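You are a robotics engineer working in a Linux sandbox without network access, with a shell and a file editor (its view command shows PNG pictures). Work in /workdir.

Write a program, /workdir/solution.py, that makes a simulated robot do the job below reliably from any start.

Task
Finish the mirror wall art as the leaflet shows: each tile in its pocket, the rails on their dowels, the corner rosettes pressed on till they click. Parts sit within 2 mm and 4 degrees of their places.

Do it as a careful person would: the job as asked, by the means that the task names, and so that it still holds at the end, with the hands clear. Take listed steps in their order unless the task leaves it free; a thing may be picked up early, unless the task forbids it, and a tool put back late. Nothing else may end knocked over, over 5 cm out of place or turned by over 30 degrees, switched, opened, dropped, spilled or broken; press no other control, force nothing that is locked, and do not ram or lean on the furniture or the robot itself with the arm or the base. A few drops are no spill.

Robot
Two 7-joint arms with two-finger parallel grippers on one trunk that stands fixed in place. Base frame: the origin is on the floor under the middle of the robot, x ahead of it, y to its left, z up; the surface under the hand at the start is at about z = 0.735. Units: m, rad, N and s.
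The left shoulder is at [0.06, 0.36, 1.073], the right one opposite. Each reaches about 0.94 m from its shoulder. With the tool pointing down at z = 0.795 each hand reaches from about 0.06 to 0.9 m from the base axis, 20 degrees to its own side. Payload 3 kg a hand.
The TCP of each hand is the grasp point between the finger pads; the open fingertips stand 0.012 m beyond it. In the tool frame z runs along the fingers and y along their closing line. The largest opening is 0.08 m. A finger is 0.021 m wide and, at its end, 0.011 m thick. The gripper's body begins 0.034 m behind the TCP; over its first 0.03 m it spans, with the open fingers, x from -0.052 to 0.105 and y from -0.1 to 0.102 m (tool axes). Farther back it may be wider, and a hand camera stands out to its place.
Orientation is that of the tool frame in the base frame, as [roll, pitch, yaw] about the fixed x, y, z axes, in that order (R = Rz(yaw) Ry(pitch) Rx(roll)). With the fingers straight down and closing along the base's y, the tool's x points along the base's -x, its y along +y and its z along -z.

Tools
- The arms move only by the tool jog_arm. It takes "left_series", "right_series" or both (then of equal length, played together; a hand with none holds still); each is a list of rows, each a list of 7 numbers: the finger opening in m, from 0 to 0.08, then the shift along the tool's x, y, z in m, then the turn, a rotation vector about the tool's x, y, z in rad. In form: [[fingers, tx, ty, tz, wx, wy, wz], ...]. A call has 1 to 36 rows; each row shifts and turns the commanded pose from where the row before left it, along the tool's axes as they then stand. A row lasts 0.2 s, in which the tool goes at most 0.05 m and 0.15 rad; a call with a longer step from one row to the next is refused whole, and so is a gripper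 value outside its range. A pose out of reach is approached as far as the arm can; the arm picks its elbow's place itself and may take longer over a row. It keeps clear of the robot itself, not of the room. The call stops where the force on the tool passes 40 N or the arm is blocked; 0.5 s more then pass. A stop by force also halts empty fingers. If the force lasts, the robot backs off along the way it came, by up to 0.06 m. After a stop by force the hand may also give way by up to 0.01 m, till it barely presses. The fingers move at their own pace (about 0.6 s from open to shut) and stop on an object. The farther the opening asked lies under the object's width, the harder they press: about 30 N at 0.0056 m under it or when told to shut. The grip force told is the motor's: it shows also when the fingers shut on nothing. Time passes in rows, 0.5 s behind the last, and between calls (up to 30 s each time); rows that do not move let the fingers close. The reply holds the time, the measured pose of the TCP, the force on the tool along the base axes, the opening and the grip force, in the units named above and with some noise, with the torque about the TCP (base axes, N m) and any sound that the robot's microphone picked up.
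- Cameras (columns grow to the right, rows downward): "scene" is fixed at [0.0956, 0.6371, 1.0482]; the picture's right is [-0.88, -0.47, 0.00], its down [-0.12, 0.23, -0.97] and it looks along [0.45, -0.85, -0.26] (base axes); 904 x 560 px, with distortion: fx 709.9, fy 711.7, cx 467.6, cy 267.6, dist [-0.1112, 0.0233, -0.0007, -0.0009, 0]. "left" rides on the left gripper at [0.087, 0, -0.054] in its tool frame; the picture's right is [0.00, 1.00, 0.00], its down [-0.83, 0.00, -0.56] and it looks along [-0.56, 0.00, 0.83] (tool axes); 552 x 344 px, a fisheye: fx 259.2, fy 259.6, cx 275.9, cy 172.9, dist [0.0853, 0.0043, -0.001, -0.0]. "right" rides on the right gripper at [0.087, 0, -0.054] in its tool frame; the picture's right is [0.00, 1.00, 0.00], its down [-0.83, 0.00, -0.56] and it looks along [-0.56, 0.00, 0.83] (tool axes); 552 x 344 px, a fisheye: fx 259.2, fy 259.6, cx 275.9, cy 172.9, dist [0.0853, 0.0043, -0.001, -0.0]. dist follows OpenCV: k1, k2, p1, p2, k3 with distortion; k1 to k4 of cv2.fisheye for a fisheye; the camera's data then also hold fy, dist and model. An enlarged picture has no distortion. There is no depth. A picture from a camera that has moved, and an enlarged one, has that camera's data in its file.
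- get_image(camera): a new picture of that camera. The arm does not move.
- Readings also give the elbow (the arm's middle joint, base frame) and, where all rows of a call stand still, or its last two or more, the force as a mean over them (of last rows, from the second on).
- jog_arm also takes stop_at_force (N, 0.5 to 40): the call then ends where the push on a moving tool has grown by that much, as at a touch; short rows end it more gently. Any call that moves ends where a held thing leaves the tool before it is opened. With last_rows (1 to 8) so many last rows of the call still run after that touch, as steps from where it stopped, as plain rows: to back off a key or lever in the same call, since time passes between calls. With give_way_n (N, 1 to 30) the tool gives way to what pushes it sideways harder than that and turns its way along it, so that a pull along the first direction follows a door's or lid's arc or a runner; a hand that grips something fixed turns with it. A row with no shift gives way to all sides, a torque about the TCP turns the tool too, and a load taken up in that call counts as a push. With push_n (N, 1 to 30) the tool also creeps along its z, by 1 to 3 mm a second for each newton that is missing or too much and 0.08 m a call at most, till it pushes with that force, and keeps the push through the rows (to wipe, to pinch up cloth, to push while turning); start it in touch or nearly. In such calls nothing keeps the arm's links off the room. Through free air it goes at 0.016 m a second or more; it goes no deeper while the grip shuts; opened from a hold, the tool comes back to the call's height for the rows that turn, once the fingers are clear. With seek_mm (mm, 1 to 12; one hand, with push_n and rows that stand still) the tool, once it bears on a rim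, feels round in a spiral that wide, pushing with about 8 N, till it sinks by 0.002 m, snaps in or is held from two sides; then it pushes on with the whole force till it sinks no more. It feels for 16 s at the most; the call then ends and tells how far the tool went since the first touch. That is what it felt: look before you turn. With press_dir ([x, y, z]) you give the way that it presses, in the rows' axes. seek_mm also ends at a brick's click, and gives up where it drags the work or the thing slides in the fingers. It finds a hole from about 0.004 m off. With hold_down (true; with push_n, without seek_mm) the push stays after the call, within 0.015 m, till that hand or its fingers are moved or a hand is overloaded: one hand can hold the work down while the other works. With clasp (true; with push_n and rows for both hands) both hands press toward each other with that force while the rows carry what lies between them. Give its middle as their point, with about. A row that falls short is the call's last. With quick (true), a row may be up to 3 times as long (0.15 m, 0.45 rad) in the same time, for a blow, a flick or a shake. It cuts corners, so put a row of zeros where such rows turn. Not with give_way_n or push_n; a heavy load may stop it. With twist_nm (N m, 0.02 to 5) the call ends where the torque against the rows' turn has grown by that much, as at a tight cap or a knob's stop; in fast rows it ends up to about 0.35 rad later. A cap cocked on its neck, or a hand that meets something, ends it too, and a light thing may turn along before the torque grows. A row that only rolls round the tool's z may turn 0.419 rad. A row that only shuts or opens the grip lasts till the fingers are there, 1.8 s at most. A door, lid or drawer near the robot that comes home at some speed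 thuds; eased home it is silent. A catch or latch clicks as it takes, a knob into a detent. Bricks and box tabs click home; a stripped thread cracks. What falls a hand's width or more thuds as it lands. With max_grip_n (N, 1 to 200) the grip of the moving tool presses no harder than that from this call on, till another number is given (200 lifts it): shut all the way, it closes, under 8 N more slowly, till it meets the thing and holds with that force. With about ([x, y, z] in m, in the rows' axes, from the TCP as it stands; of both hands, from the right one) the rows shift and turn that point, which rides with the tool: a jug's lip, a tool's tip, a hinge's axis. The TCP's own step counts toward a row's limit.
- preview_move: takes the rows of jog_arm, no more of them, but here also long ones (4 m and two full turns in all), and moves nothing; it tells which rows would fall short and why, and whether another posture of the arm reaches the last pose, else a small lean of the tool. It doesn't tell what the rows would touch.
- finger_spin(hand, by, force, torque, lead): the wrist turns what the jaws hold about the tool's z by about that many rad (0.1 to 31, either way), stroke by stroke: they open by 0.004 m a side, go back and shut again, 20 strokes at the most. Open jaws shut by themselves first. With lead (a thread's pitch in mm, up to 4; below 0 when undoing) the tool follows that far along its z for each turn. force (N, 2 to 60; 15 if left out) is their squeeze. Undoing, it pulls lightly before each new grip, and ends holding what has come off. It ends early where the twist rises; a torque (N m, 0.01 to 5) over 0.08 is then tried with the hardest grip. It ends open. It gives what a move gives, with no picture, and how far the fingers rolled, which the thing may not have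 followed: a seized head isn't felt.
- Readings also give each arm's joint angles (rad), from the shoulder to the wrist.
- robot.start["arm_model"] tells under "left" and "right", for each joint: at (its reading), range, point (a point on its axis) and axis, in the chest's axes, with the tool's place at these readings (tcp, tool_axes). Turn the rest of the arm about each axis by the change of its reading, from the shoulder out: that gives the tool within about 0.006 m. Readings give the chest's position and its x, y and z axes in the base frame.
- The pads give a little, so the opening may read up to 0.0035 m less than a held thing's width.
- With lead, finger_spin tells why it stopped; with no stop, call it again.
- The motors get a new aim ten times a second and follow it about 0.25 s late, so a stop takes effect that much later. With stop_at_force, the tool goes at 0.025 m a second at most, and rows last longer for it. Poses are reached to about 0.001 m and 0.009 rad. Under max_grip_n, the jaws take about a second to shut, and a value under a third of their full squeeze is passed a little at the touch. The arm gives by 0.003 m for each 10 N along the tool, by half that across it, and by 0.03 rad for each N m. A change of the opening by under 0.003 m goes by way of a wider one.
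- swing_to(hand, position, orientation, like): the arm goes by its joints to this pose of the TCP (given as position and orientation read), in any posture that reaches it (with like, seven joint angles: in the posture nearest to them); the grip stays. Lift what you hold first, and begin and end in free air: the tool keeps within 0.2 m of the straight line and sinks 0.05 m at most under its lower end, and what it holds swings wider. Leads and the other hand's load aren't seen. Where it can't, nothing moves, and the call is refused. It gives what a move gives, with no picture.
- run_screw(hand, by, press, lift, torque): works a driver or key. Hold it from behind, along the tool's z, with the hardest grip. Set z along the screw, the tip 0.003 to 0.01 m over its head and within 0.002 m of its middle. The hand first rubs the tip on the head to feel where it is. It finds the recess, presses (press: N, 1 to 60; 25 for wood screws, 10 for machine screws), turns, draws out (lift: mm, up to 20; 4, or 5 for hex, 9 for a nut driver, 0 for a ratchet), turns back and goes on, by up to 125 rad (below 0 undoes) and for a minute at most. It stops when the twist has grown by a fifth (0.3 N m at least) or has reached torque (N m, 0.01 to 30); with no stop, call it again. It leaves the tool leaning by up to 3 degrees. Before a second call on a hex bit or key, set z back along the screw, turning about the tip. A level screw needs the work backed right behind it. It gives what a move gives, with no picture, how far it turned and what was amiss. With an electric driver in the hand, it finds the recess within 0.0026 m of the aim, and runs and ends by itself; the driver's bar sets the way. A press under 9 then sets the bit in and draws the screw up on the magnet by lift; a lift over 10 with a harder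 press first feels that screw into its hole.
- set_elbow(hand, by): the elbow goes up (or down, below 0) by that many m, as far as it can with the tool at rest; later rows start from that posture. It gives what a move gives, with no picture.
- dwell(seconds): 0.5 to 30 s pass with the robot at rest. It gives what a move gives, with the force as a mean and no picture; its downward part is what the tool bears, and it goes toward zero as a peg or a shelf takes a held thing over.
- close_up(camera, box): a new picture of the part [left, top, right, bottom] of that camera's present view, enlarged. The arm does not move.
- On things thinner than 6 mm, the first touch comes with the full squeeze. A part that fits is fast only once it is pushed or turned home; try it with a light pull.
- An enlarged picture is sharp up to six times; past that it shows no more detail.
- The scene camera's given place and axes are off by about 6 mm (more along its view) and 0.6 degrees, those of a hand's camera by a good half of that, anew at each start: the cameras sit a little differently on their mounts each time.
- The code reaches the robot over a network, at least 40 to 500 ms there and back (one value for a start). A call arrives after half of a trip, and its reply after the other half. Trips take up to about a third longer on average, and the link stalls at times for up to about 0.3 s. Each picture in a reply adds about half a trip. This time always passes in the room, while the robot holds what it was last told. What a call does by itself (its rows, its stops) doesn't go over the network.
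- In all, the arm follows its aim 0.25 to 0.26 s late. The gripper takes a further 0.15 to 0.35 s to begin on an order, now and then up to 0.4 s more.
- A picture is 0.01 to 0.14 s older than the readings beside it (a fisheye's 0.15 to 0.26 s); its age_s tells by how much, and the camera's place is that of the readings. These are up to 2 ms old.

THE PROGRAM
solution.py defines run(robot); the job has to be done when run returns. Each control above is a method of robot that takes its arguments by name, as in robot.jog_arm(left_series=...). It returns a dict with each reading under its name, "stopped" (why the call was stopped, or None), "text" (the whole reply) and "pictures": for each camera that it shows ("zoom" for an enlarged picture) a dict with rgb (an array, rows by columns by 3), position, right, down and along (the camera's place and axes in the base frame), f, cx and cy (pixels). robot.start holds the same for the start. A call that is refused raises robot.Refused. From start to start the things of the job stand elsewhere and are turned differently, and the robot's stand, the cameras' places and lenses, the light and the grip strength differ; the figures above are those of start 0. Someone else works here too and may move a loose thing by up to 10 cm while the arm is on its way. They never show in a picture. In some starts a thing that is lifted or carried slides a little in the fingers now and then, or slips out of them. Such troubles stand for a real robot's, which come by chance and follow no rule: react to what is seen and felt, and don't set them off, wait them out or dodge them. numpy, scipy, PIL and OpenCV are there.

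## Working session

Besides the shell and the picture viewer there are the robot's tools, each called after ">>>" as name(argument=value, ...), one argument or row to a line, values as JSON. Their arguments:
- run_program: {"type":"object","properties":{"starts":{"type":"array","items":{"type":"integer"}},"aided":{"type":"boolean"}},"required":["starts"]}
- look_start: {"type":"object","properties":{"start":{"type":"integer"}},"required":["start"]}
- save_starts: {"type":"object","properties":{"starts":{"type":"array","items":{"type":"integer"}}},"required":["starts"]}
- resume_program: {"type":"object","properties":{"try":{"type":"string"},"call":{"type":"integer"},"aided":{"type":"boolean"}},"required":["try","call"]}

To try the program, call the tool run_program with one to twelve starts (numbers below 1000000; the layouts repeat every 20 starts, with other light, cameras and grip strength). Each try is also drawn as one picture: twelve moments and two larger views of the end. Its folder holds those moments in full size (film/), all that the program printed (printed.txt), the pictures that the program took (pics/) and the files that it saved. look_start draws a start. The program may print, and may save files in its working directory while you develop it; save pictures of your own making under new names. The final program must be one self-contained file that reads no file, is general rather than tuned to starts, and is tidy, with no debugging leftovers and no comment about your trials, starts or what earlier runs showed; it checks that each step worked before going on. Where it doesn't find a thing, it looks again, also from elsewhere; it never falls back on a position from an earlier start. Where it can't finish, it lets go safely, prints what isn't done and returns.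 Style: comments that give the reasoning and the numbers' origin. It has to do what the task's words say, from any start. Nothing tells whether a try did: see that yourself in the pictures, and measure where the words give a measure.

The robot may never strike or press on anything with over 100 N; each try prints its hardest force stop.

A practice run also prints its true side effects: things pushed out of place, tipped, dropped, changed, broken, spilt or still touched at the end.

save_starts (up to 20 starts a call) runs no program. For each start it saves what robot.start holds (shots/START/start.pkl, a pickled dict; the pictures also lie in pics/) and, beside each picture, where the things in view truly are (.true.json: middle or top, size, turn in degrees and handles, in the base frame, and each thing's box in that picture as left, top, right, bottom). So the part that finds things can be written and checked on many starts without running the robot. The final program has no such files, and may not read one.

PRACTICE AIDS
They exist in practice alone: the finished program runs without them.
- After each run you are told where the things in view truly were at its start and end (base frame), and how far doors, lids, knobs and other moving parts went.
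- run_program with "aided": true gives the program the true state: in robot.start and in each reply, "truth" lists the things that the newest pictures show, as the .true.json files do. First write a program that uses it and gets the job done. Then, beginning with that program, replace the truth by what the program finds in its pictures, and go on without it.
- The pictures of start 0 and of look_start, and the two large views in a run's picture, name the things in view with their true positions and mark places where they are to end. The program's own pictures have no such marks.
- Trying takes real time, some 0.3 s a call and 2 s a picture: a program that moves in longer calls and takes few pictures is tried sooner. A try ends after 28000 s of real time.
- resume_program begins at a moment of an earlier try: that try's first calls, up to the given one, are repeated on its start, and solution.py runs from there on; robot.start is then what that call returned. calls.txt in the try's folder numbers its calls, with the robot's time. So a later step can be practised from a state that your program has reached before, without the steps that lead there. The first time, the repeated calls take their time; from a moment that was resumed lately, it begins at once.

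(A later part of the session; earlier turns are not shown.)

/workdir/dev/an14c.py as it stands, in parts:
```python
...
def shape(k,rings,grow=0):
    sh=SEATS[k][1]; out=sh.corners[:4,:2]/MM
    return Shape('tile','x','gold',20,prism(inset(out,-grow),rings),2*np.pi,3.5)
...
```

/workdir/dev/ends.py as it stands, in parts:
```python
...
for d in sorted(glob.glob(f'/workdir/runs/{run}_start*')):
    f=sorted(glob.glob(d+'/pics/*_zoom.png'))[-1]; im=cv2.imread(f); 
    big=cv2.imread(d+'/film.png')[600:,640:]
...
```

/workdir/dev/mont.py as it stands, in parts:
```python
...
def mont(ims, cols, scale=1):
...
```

```bash
cd /workdir/dev; cat > ends2.py <<'EOF'
import cv2,glob,sys,json,numpy as np
from lib import *
ims=[]
for d in sorted(glob.glob(f'/workdir/runs/{sys.argv[1]}_start*')):
    f=sorted(glob.glob(d+'/film/*.png'))[-1]; im=cv2.imread(f)
    if not ims: print(im.shape)
    a=cv2.resize(im,(480,300)); cv2.putText(a,d[-3:],(5,290),0,.8,(255,255,255),2); ims.append(a)
cv2.imwrite('o.png',mont(ims,4))
ims=[]
for d in sorted(glob.glob(f'/workdir/runs/{sys.argv[1]}_start*')):
    f=sorted(glob.glob(d+'/pics/*_zoom.png'), key=lambda p:int(p.split('/')[-1].split('_')[0]))[-1]; im=cv2.imread(f)
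    a=cv2.resize(im,(480,int(480*im.shape[0]/im.shape[1]))); b=np.zeros((420,480,3),np.uint8); b[:min(420,a.shape[0])]=a[:420]; cv2.putText(b,d[-3:],(5,410),0,.8,(255,255,255),2); ims.append(b)
cv2.imwrite('o2.png',mont(ims,4))
EOF
python ends2.py 062; sed -n 5,35p ../src/b_kit.py; sed -n 440,504p ../src/g_job.py
```

```text
(400, 640, 3)
BASE, FACE = (148.5, 108.5, 9), (125, 85, 21.4)    # half length, half width, height of the rim
LEDGE, POCKET_FLOOR = 9, 16                        # the heights at which rails and rosettes, and tiles, sit
PLAY = 0.6                                         # on each side of a tile
ROW_TURN = np.radians(12)
# Leaflet step, colour, the row's offset and width, then the pocket's middle along the row,
# its length at half width, and the slant of its two ends in degrees.
TILES = [
    (2, "silver", 0, 30, -76.45, 40.6, 25, -25),
    (2, "gold", 0, 30, -26.06, 51.7, -25, 11),
    (2, "silver", 0, 30, 24.05, 39.6, 11, -31),
    (2, "black", 0, 30, 72.4, 48.65, -31, 18),
    (3, "gold", 42, 20, -73.05, 37.7, -27, 31),
    (3, "black", 42, 20, -34.05, 31.7, 31, -21.5),
    (3, "silver", 42, 20, 10.0, 47.65, -22, 35),
    (4, "black", -43, 24, -15.0, 45.8, -30, 18.5),
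    (4, "silver", -43, 24, 28.6, 32.6, 18.5, 40),
    (4, "gold", -43, 24, 71.55, 44.8, 40, -22),
]
BEVEL = 1.5                                        # it leads a part in, round its foot or its holes, unseen from above
TILE_RINGS = [(0, BEVEL), (0, 12.4), (1.6, 14)]    # inset and height
RAIL_RINGS = [(9, 1.6), (9, 19.2), (5.4, 22)]      # half width and height
LONG_RAIL, SHORT_RAIL, RAIL_SEAM = 243, 163, 9.5   # the lengths, and the height of a line round the sides
STUD = (136, 96)                                   # the rails' dowels stand on the lines between the studs
STUD_HEAD = (3, 20)                                # radius and height of its bright outline
ROSETTE_RINGS = [[(13.5, 1.7), (13.5, 23.2)],      # radius and height: stem, cap and gem
                 [(18, 23.2), (18, 31.2), (16.5, 32.7)],
                 [(13.2, 34.1), (7.8, 38.2)]]
# How far above its seat a part can come to rest: on the pocket's rim, on the dowels, on the stud or the rails' ends.
RESTS = {"tile": [5.4 * MM], "rail": [9 * MM], "rosette": [13 * MM, 22 * MM]}


        thing = on_table < len(seats) and self.seek_on_panel(sort)
        if thing:
            self.things = [other for other in self.things if other.solid.gap(thing.solid) > 0] + [thing]
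            if not (self.ferry(thing, ROOMY) or self.ferry(thing, 0.0)):
                raise Trouble(f"a {sort.name} lies on the panel, out of reach")

    def insert(self, arm, seat, goal):
        """Leads the held part into its seat and lets go. Its bevel takes up 2 mm; where that is not
        enough, the touch gives its true height, and a new picture then gives its place."""
        shape, rests = seat.shape, RESTS[seat.shape.kind]
        place, arm.clicked = inverse(self.panel) @ goal, False
        self.travel(arm, shifted(goal @ inverse(arm.held), UP * (CRUISE - 0.01 - goal[2, 3])), rest=3)
        view = self.look_in_hand(arm)
        self.track_panel(view, [shape.hull.at(view.tool @ arm.held)])
        self.open_seat = seat
        # The last tries are beside the seat, in mm; a long part's place is least sure along its length.
        beside = [(2, 0), (-2, 0), (0, 1.5), (0, -1.5), (4, 0), (-4, 0), (6.5, 0), (-6.5, 0)]
        for x, y in [(0, 0)] * 3 + list(beside if shape.period else circle(1.3, 8)):
            goal = self.panel @ place
            above = goal @ flat(x * MM, y * MM, 0, rests[-1] + 2.5 * MM) @ inverse(arm.held)
            if not arm.jog(arm.rows([above], 5 * MM), stop_at_force=6):
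                arm.settle(above)
            elif arm.position[2] > above[2, 3] + 5 * MM:
                raise Trouble(f"something lies on the seat of the {shape.name}")
            if self.push_home(arm, seat, goal):
                return
            # It has come to rest above its seat, sunk in by about half its bevel.
            pose = arm.pose @ arm.held
            error = min(goal[2, 3] + np.array(rests) - 0.8 * MM - pose[2, 3], key=abs)
            arm.held = inverse(arm.pose) @ shifted(pose, UP * error)
            arm.move(shifted(arm.pose, UP * 8 * MM), step=4 * MM, rest=3)
            view = self.look_in_hand(arm, touched=True)
            self.track_panel(view, [shape.hull.at(view.tool @ arm.held)])
        raise Trouble(f"the {shape.name} does not go in")

    def push_home(self, arm, seat, goal):
        """Lowers the held part with a light hand; returns whether it went in."""
        entry = RESTS[seat.shape.kind][0]

        def left():
            return (arm.pose @ arm.held)[2, 3] - goal[2, 3]

        # A bevel that leads the part aside may stop the first, lightest push.
        for force in (4, 7):
            if left() > 1.2 * MM:
                arm.lower(left() + (0.5 * MM if seat.shape.kind != "rosette" else 0), force)
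        if seat.shape.kind == "tile" and 1.8 * MM < left() < 0.7 * entry:         # it is past the rim, but rubs
            arm.lower(left() + 2 * MM, 12)
        if seat.shape.kind == "rosette":           # a firmer push leads it onto the stud; it clicks 1 mm above its seat
            for force, below in ((14, entry), (20, entry / 2), (30, entry / 2)):
                if left() < below and not arm.clicked:
                    arm.lower(left() + force * 0.3 * MM, force)
            return arm.clicked or left() < 2 * MM
        return left() < 0.45 * entry

    def sits(self, view, seat):
        """Whether the picture shows the part in its seat. One that rides high looks shifted by nearly as much."""
        shape, pose = seat.shape, self.panel @ seat.pose
        covers = view.fingers() + [solid.at(self.panel) for solid in panel_with(set(self.filled) - {seat}).solids]
        swing = bool(shape.period) / shape.radius
        fit, match = fit_pose(view, shape, pose, sliding(2 * MM, 2 * MM * swing), sliding(4 * MM, 3 * MM * swing), covers)
        off = np.linalg.norm(carry(fit, shape.corners) - carry(pose, shape.corners), axis=1).max()
        if shape.kind != "tile":
            return match > GOOD and off < 1.7 * MM
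        # From straight above, an empty pocket looks just like its tile. Seen from its long side at a slant of 0.7,
```

View /workdir/dev/o.png

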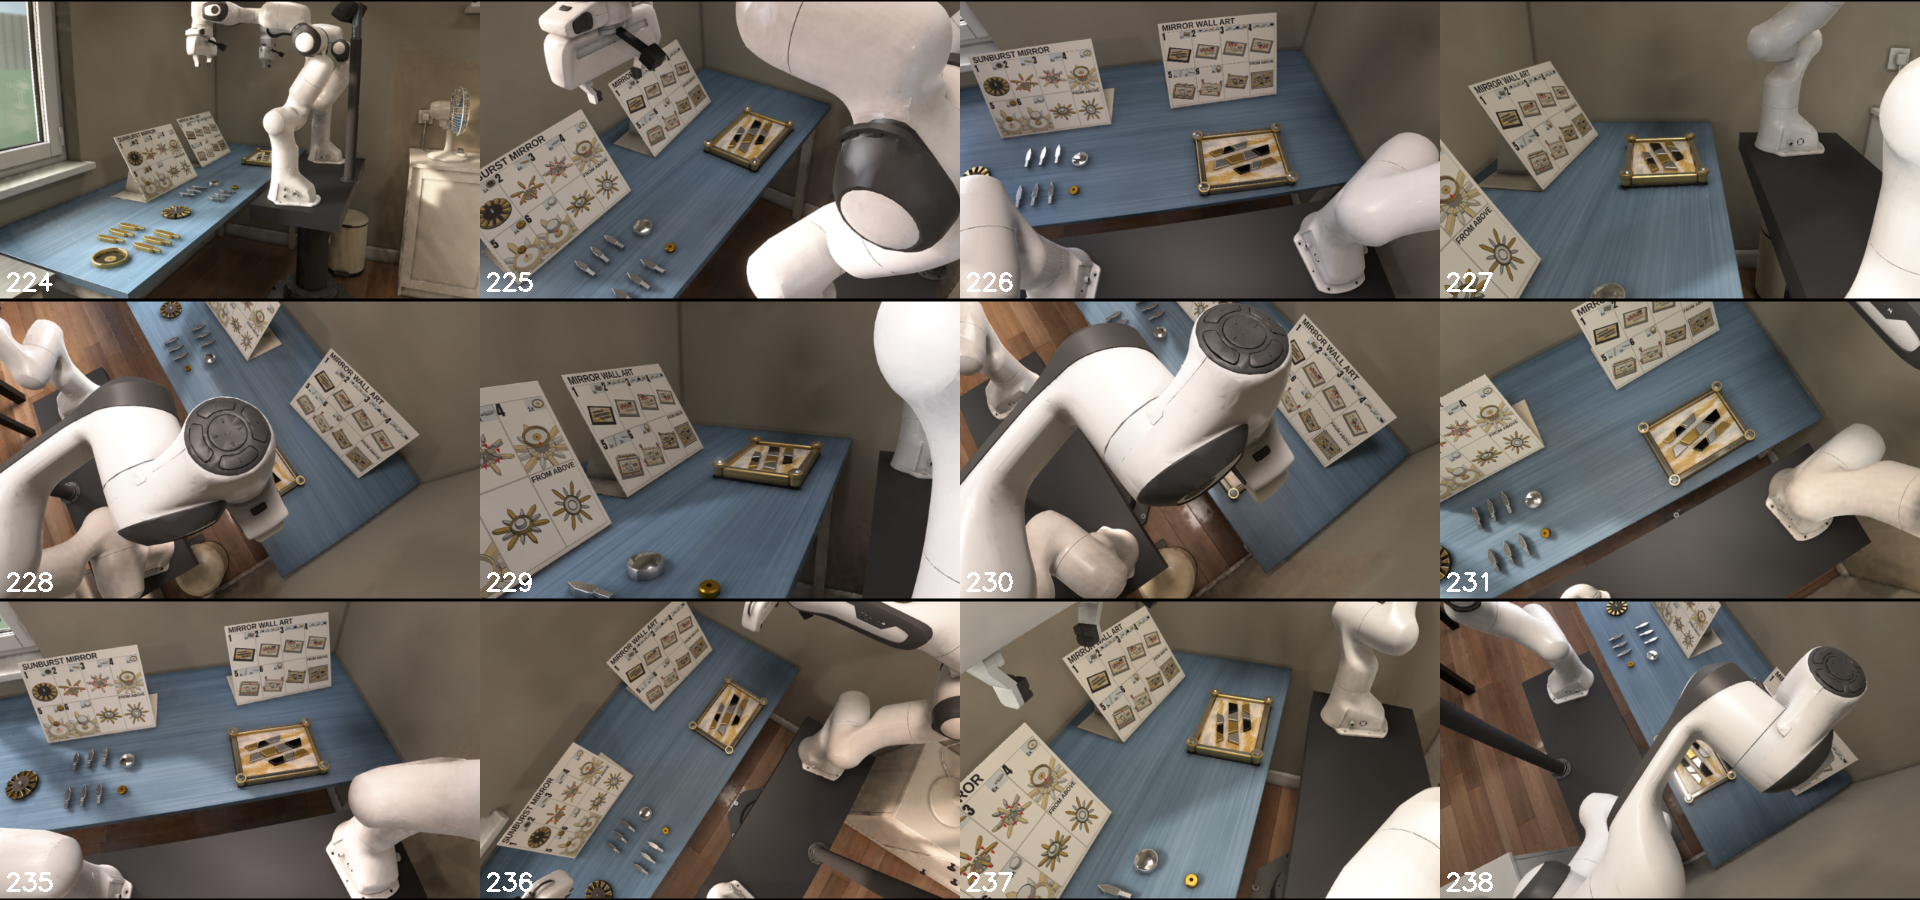

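View /workdir/dev/o2.png

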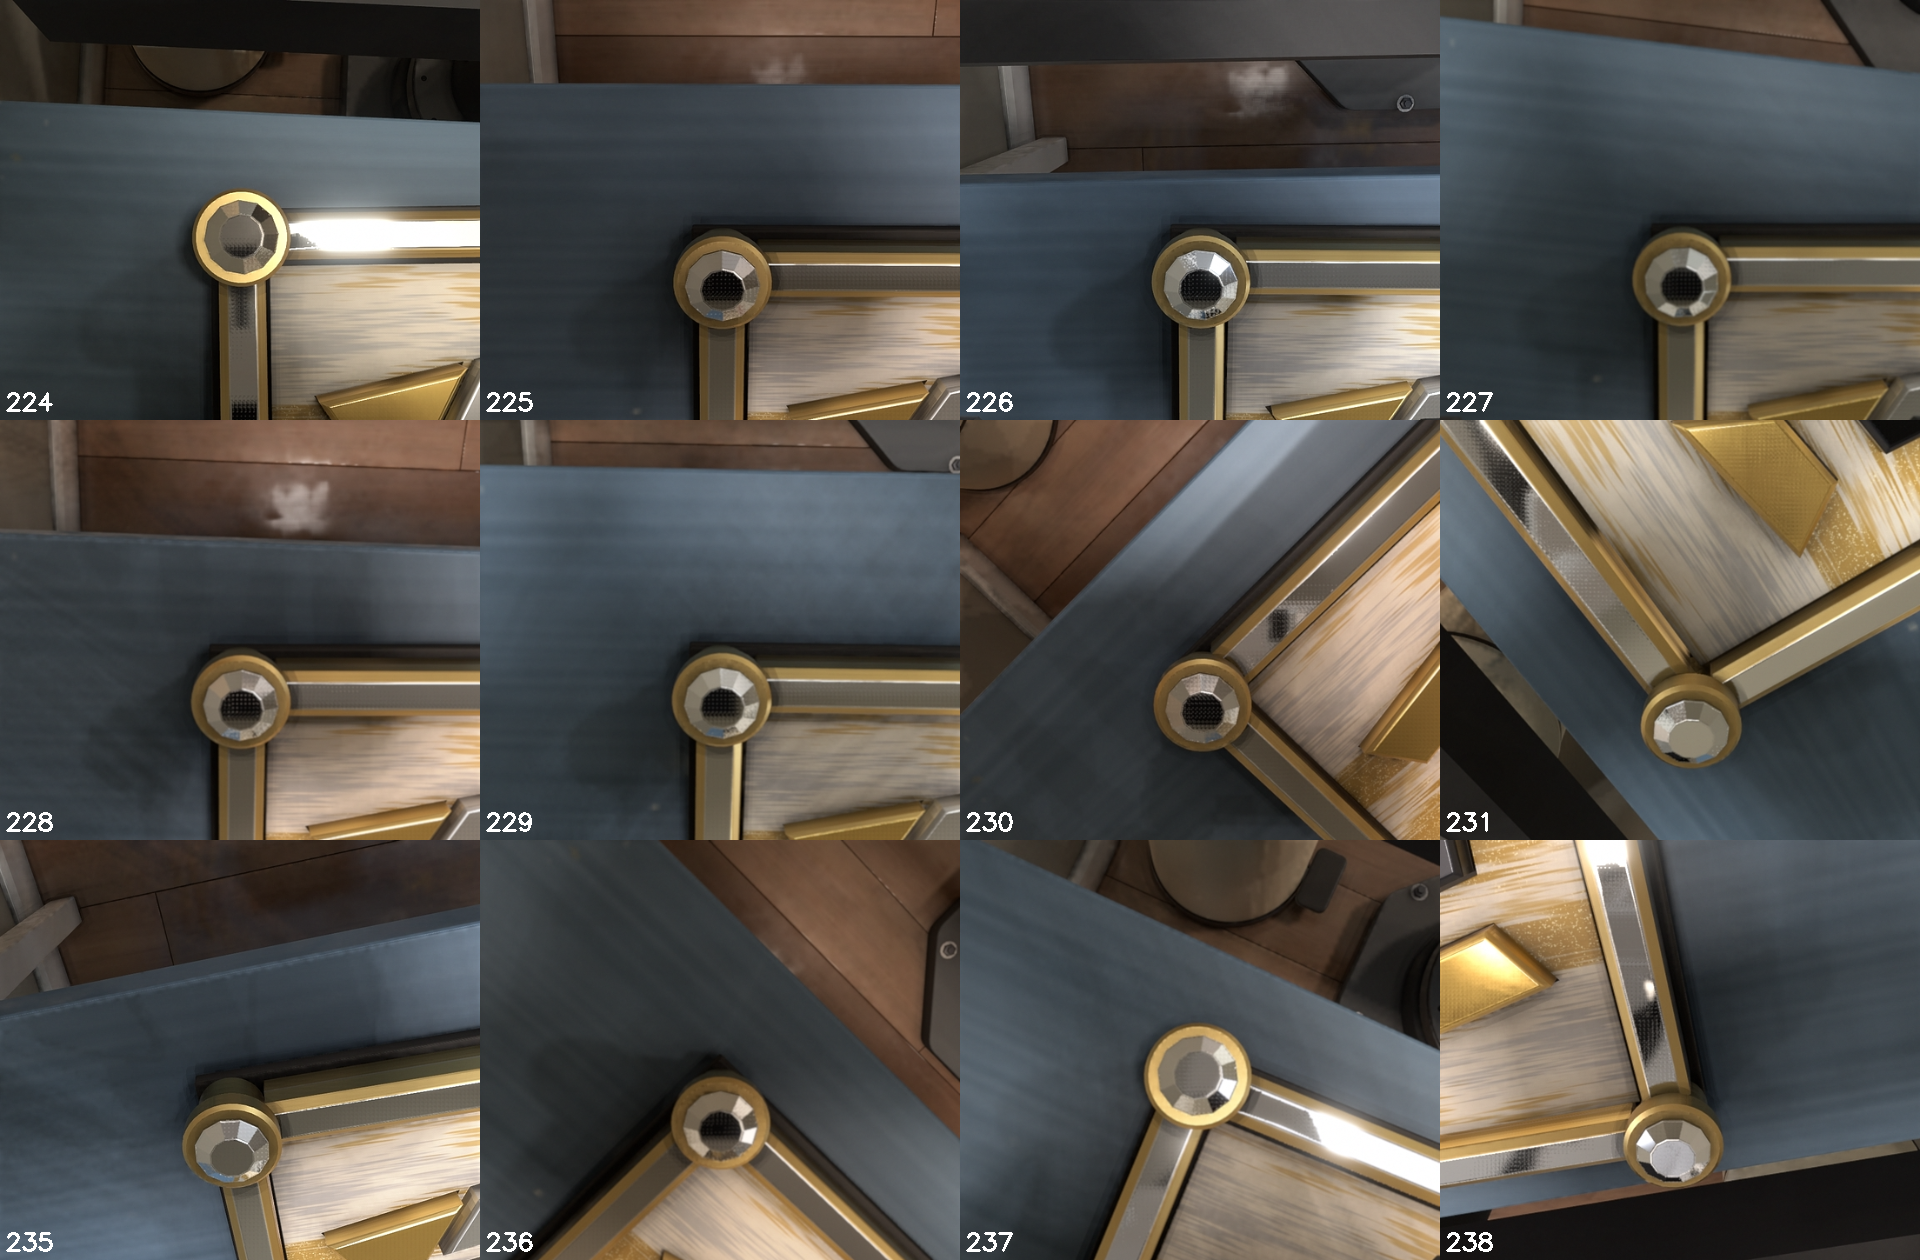

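```bash
cd /workdir/dev; cat > ends3.py <<'EOF'
import cv2,glob,sys,json,numpy as np
from lib import *
ims=[]
for s in (224,238):
    d=f'/workdir/runs/062_start{s}'
    fs=sorted(glob.glob(d+'/pics/*_zoom.png'), key=lambda p:int(p.split('/')[-1].split('_')[0]))[-24:]
    for f in fs:
        im=cv2.imread(f); a=cv2.resize(im,(240,int(240*im.shape[0]/im.shape[1]))); b=np.zeros((200,240,3),np.uint8); b[:min(200,a.shape[0])]=a[:200]
        cv2.putText(b,f'{s} '+f.split('/')[-1][:3],(5,190),0,.6,(255,255,255),2); ims.append(b)
cv2.imwrite('o.png',mont(ims,8))
d='/workdir/runs/062_start237'
fs=sorted(glob.glob(d+'/pics/*_zoom.png'), key=lambda p:int(p.split('/')[-1].split('_')[0]))
print(len(fs)); ims=[]
for f in fs[30:150]:
    im=cv2.imread(f); a=cv2.resize(im,(160,int(160*im.shape[0]/im.shape[1]))); b=np.zeros((130,160,3),np.uint8); b[:min(130,a.shape[0])]=a[:130]
    cv2.putText(b,f.split('/')[-1][:3],(5,122),0,.5,(255,255,255),2); ims.append(b)
cv2.imwrite('o2.png',mont(ims,12))
EOF
python ends3.py; sed -n 330,345p ../src/g_job.py; grep -n "def look_at_panel" -A22 ../src/g_job.py; grep -n "SLANTED\|STEEP" ../src/*.py
```

```text
191
            thing.moved_to(shifted(thing.pose, 0.9 * shift), 0.1 * np.linalg.norm(shift))
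        elif arm.lower(0.02, 2) and abs(arm.position[2] - tool[2, 3]) < 4 * MM:
            self.press_along(arm, thing, shift)
        else:
            raise Trouble(f"the fingers have missed the {thing.shape.name}")
        arm.move(shifted(arm.pose, UP * (tool[2, 3] + 0.02 - arm.position[2])), step=5 * MM)

    def press_along(self, arm, thing, shift):
        """Drags a thing with fingers that press on its top, where they may slide by any part of the stroke.

        Off a tile's front edge they could flip it. So a tile goes 10 mm at a time, and only while a
        picture shows that it still reaches 8 mm ahead of them; they begin 4 mm behind its middle.
        """
        shape, pose, start, length = thing.shape, thing.pose, arm.pose, np.linalg.norm(shift)
        count = round(length / 0.01) if shape.kind == "tile" else 1
        ahead = carry(pose, UP * shape.height / 2) + shift / length * 4 * MM - arm.position
97:    def look_at_panel(self, pose, radius, skip, yaw, ways=STEEP):
98-        view = self.look_at(pose, radius, skip, yaw, ways)
99-        if view is None:
100-            raise Trouble("there is no place to look at the panel from")
101-        return view
102-
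103-    # ---- finding things
104-
105-    def survey(self):
106-        """Looks over the whole table from six places, a little others each time, and finds all that is on it."""
107-        arm, views = self.arms[0], []
108-        arm.grip, off = OPEN, 0.015 * (heading(0.8 + 2.4 * self.surveys) - heading(0.8))      # never farther out
109-        self.surveys += 1
110-        for x, pitch, ys in ((0.52, 0.1, (-0.41, -0.16, 0.14)), (0.38, 0.38, (0.14, -0.16, -0.41))):
111-            for y in ys:
112-                pose = hand_pose((0, 0, 0), 0, toward(np.pi, pitch))
113-                self.travel(arm, shifted(pose, off + (x, y, 1.16) - carry(pose, MOUNT[:3, 3])), rest=3)
114-                views.append(arm.look())
115-        self.room = Room(views)
116-        known, self.panel = self.panel, self.room.panel_guess()
117-        self.room.find_leaflets(self.panel)
118-        self.find_panel([self.panel, self.panel @ flat(0, 0, np.pi, 0)] + ([] if known is None else [known]))
119-        if arm.mount is MOUNT:
../src/f_plan.py:13:STEEP = [(0, 0.3), (0.6, 0.1), (-0.6, 0.1), (0, 0.0), (1.3, 0.1), (-1.3, 0.1), (0, 0.65), (0, -0.25), (2.2, 0.0),
../src/f_plan.py:15:SLANTED = [(0, 0.0), (0.5, -0.05), (-0.5, -0.05), (np.pi, 0.0), (0, -0.25), (2.6, 0.0), (-2.6, 0.0), (0, 0.3), (0, 1.0)]
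../src/g_job.py:86:    def look_at(self, pose, radius, skip, yaw=None, ways=STEEP):
../src/g_job.py:97:    def look_at_panel(self, pose, radius, skip, yaw, ways=STEEP):
../src/g_job.py:520:                                      SLANTED if shape.kind == "tile" else STEEP)
```

View /workdir/dev/o.png

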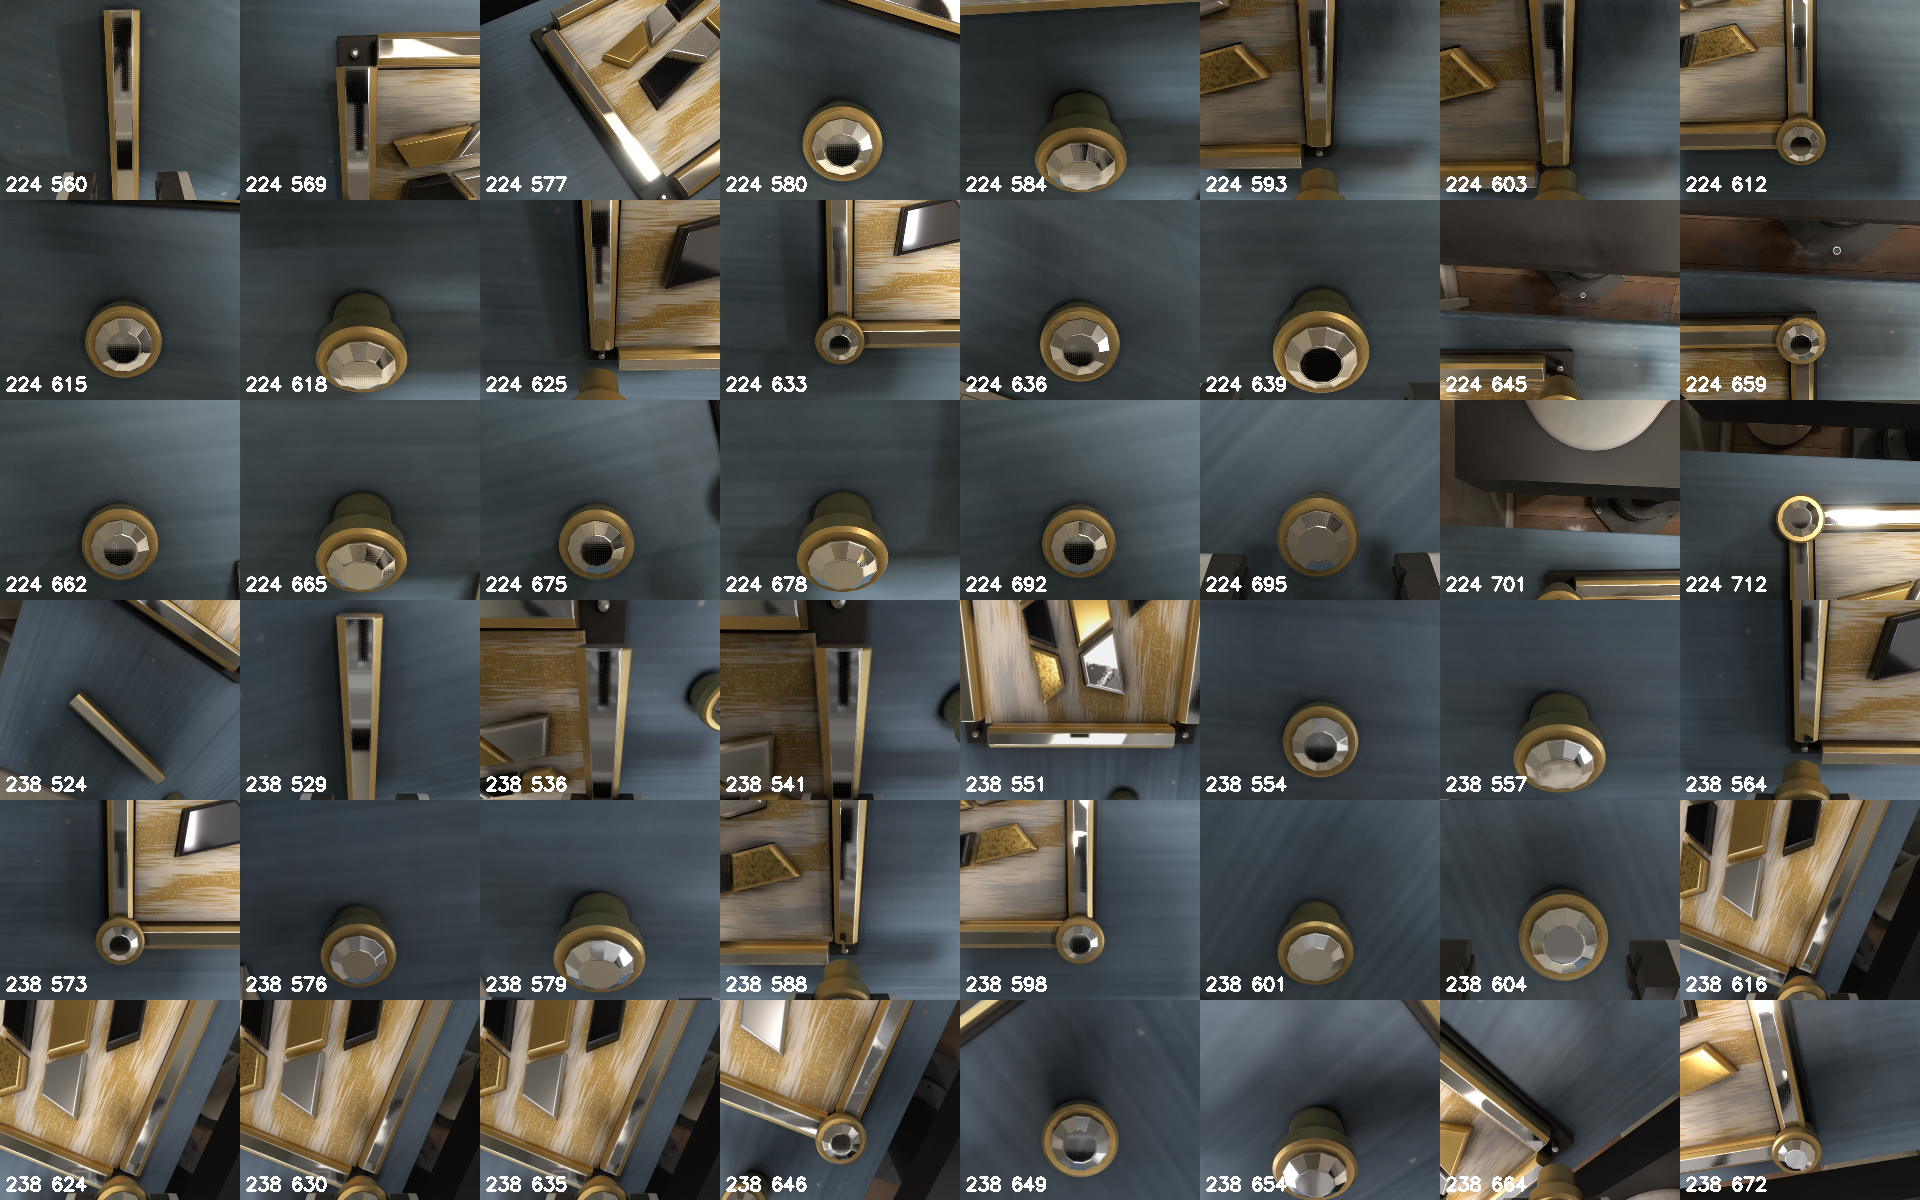

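View /workdir/dev/o2.png

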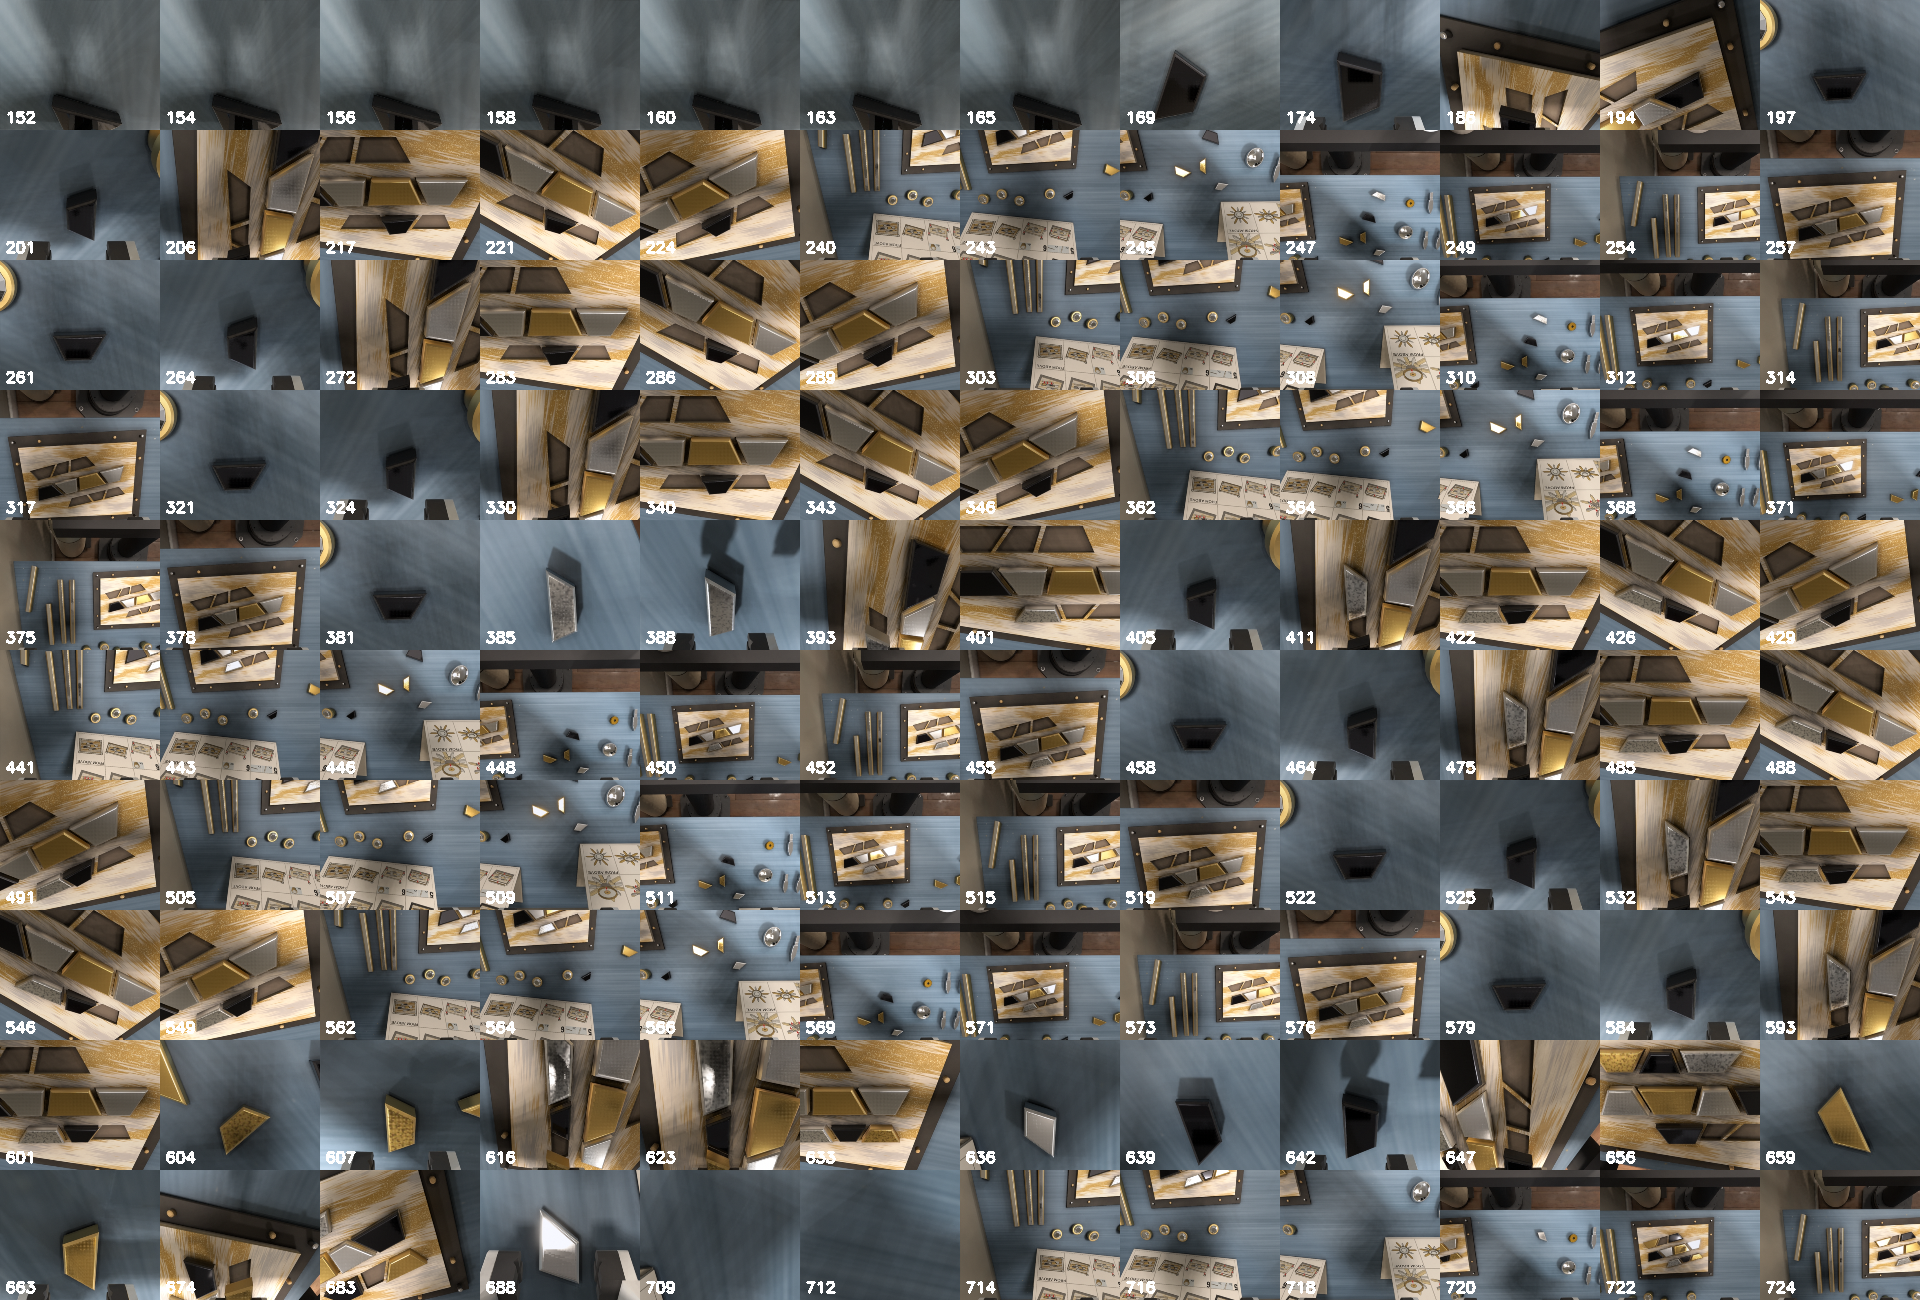

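```bash
cd /workdir/dev; cat an79.py; cat lib.py | head -60; grep -n "class View" -A42 ../src/c_vision.py; grep -n "def look\b" -A28 ../src/e_arm.py; sed -n 70,97p ../src/g_job.py; grep -n "def track_panel" -A16 ../src/g_job.py; cat ../runs/062_start237/pics/217_zoom.json
python - <<'EOF'
import cv2,numpy as np
from lib import *
ims=[]
for n in (217,283,340,422,485,543,601,633):
    im=cv2.imread(f'/workdir/runs/062_start237/pics/{n}_zoom.png'); h,w=im.shape[:2]
    c=im[int(h*.45):int(h*.85),int(w*.3):int(w*.7)]
    c=(255*(c/255.)**.55).astype(np.uint8)
    a=cv2.resize(c,(480,400),interpolation=cv2.INTER_CUBIC); cv2.putText(a,str(n),(5,390),0,.8,(255,255,255),2); ims.append(a)
cv2.imwrite('o.png',mont(ims,4))
EOF
```

```text
from an64 import *
import json
def ortho(v,z=0.757,x0=0.2,x1=0.7,y0=-0.70,y1=-0.38,s=1100):
    ys,xs=np.meshgrid(np.arange(y1,y0,-1/s),np.arange(x1,x0,-1/s))
    px=v.project(np.dstack([xs,ys,np.full_like(xs,z)]))
    return cv2.remap(v.rgb[:,:,::-1].astype(np.uint8),px.astype(np.float32),None,cv2.INTER_LINEAR)
def pic(run,n):
    z=json.load(open(f'/workdir/runs/{run}/pics/{n:03d}_zoom.json')); z['rgb']=cv2.imread(f'/workdir/runs/{run}/pics/{n:03d}_zoom.png')[:,:,::-1]; return mk(z)
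if __name__=='__main__':
  ims=[]
  for n in map(int,sys.argv[2:]):
    im=ortho(pic(sys.argv[1],n),s=900); im=cv2.convertScaleAbs(im,alpha=1.4); cv2.putText(im,str(n),(5,20),0,.7,(0,255,255),2); ims.append(im)
  cv2.imwrite('o.png',mont(ims,6))
import glob,os,sys,pickle
_src=''.join(open(f).read() for f in sorted(glob.glob('/workdir/src/[a-y]_*.py')))
open('/workdir/dev/_lib.py','w').write(_src+'\nSHAPES=list(dict.fromkeys(seat.shape for seat in SEATS))\n')
from _lib import *
import sv
from mont import mont
def mk(z,mount=None):
    cam=frame(z['position'],turn(turn_of(np.c_[z['right'],z['down'],z['along']])))
    return View(z,cam@inverse(MOUNT),MOUNT.copy() if mount is None else mount,0.08)
def draw(view,items,scale=1):
    im=cv2.resize(view.rgb[:,:,::-1].astype(np.uint8),None,fx=scale,fy=scale,interpolation=cv2.INTER_CUBIC)
    for model,pose,*c in items:
        for e in (view.project(carry(pose,view.open_edges(model,pose)))+.5)*scale-.5:
            a,b=e[0]*.7+e[1]*.3,e[0]*.3+e[1]*.7
            cv2.line(im,tuple(np.rint(a*16).astype(int)),tuple(np.rint(b*16).astype(int)),c[0] if c else (0,0,255),1,cv2.LINE_AA,4)
    return im[::-1,::-1].copy()
STARTS=[0,1,3,8,22,24,25,26,27,29,31,32,33,34,35,36]
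def ld(path):
    z=pickle.load(open(path,'rb')); z['rgb']=cv2.imdecode(z['rgb'],1); return View(z,z['tool'],z['mount'],z['opening']),z
def six(T): return np.r_[T[:3,3]*1e3,np.degrees(turn_of(T))].round(2)
19:class View:
20-    """An enlarged picture (it has no distortion) with the pose of the tool that took it."""
21-
22-    def __init__(self, picture, tool, mount, opening):
23-        self.rgb = np.asarray(picture["rgb"], np.float32)
24-        # The root evens out the contrast between the black tiles and the glare of the mirrors.
25-        self.tone = cv2.GaussianBlur(16 * np.sqrt(self.rgb + 4), (0, 0), 0.7)
26-        self.logs = np.log(cv2.GaussianBlur(self.rgb, (0, 0), 1.0) + 6)
27-        self.heeded = np.ones(self.rgb.shape[:2], np.float32)     # 0 where a search is not to look
28-        self.faint = 0.0                           # raised where fainter edges than this are only the ground's pattern
29-        self.f = picture["f"]
30-        self.centre = np.array([picture["cx"], picture["cy"]]) - 0.5
31-        self.tool, self.mount, self.opening = tool, mount, opening
32-
33-    @property
34-    def camera(self):
35-        return self.tool @ self.mount
36-
37-    def pixels(self, seen):
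38-        """Pixels of points that are given in the camera's frame."""
39-        return self.centre + self.f * seen[..., :2] / np.maximum(seen[..., 2:], 0.01)
40-
41-    def project(self, points):
42-        return self.pixels(carry(inverse(self.camera), points))
43-
44-    def inside(self, pixels, border=0):
45-        return ((pixels >= border) & (pixels <= np.array(self.rgb.shape[1::-1]) - 1 - border)).all(-1)
46-
47-    def on_level(self, pixels, z):
48-        """Where the rays through these pixels meet the height z."""
49-        rays = (np.asarray(pixels, float) - self.centre) / self.f
50-        rays = np.concatenate([rays, np.ones_like(rays[..., :1])], -1) @ self.camera[:3, :3].T
51-        return self.camera[:3, 3] + rays * (z - self.camera[2, 3]) / np.minimum(rays[..., 2:], -1e-3)
52-
53-    def fingers(self):
54-        return [solid.at(self.tool) for solid in finger_solids(self.opening, 1.5 * MM)]
55-
56-    def open_edges(self, model, pose, covers=()):
57-        """The model's edges that are in the picture and neither behind itself nor behind the covers."""
58-        middles = carry(pose, model.edges.mean(1))
59-        ends = self.project(carry(pose, model.edges))
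60-        seen = self.inside(ends, 4).all(1) & (np.linalg.norm(ends[:, 1] - ends[:, 0], axis=1) > 1.5)
61-        for solid in [solid.at(pose) for solid in model.solids] + list(covers):
275:    def look(self, points=None):
276-        """An enlarged picture that holds these points, or the widest that is of use."""
277-        lens, box = self.lens, (126, 0, 426, 290)
278-        if points is not None:
279-            seen = carry(inverse(self.pose @ self.mount), points)
280-            out = np.hypot(seen[:, 0], seen[:, 1]) + 1e-9
281-            angle = np.arctan2(out, seen[:, 2])
282-            radius = angle * np.polyval([*lens["dist"][3::-1], 1], angle ** 2)
283-            pixels = (lens["cx"], lens["cy"]) + lens["f"] * seen[:, :2] * (radius / out)[:, None]
284-            size = np.array(lens["rgb"].shape[1::-1]) - 1
285-            box = (*(pixels.min(0) - 2).clip(0, size - 20), *(pixels.max(0) + 2).clip(20, size))
286-        picture = self.robot.close_up(camera=self.side, box=[int(edge) for edge in box])["pictures"]["zoom"]
287-        # A picture's own axes are steadier than a reading's, but its place may sit 2 mm off from the readings.
288-        axes = turn(turn_of(np.column_stack([picture[key] for key in ("right", "down", "along")])))
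289-        return View(picture, frame(self.position, axes @ MOUNT[:3, :3].T), self.mount, self.opening)

    def travel(self, arm, goal, rest=2):
        self.turn_to(arm)
        if self.room is None:                      # nothing is known yet, but the hands start high above it all
            return arm.move(goal, rest=rest)
        if not arm.load and not self.prepare(arm, goal):
            raise Trouble(f"the {arm.side} arm finds no way")
        self.worked_at += [goal[:3, 3]] * int(goal[2, 3] < CRUISE + 0.01)
        self.follow(arm, goal, rest)

    def can_do(self, arm, goal, onward, need):
        """Makes the arm ready to go to a goal and onward, if it can do that and also get away again."""
        back = onward is not None and self.retreat(arm, [goal, *onward][-1])
        return bool(back and self.prepare(arm, goal, onward + back, need) and
                    arm.can_follow(self.route(arm, arm.pose, goal) + onward + back[:1]))

    def look_at(self, pose, radius, skip, yaw=None, ways=STEEP):
        """A picture of the patch round a pose, if a hand gets there; with skip, from another place than before."""
        for need, arm in itertools.product((ROOMY, 0.0), self.in_turn()):
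            poses = list(itertools.islice(self.vantages(arm, pose[:3, 3], radius, yaw, ways), skip + 4))
            for vantage in poses[skip:] + poses[:skip]:
                if self.can_do(arm, vantage, [], need):
                    arm.grip = OPEN
                    self.travel(arm, vantage, rest=3)
                    return arm.look(carry(pose, ring(circle(radius, 8), 0.01)))
        return None

    def look_at_panel(self, pose, radius, skip, yaw, ways=STEEP):
172:    def track_panel(self, view, covers=()):
173-        """The panel is light and slides under a part that is led in, so each picture of it corrects its pose.
174-
175-        Shadows beside the tiles can mimic a shift of 3 mm, so a large one has to fit clearly better.
176-        """
177-        model, covers = panel_with(self.filled), view.fingers() + list(covers)
178-        pose, match = fit_pose(view, model, self.panel, sliding(0.5 * MM, 0.003), (), covers)
179-        slid, better = fit_pose(view, model, self.panel, sliding(2 * MM, 0.01), sliding(4 * MM, 0.015), covers)
180-        if better > match + 0.08:
181-            pose, match = slid, better
182-        # From so near, few of its edges are in sight, and those in shadow.
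183-        # Each survey that has found it in place adds trust.
184-        if match < PANEL_FOUND - 0.12 - 0.015 * min(self.setbacks, 12):
185-            raise Trouble("the panel has moved")
186-        self.panel = pose
187-
188-    def inspect(self, thing):
{"position": [0.3029, -0.193, 0.9486], "right": [-0.2555, 0.9668, 0.0034], "down": [0.7995, 0.2094, 0.563], "along": [0.5435, 0.1466, -0.8265], "f": 678.2, "cx": 281.6, "cy": 312.3, "age_s": 0.185}
```

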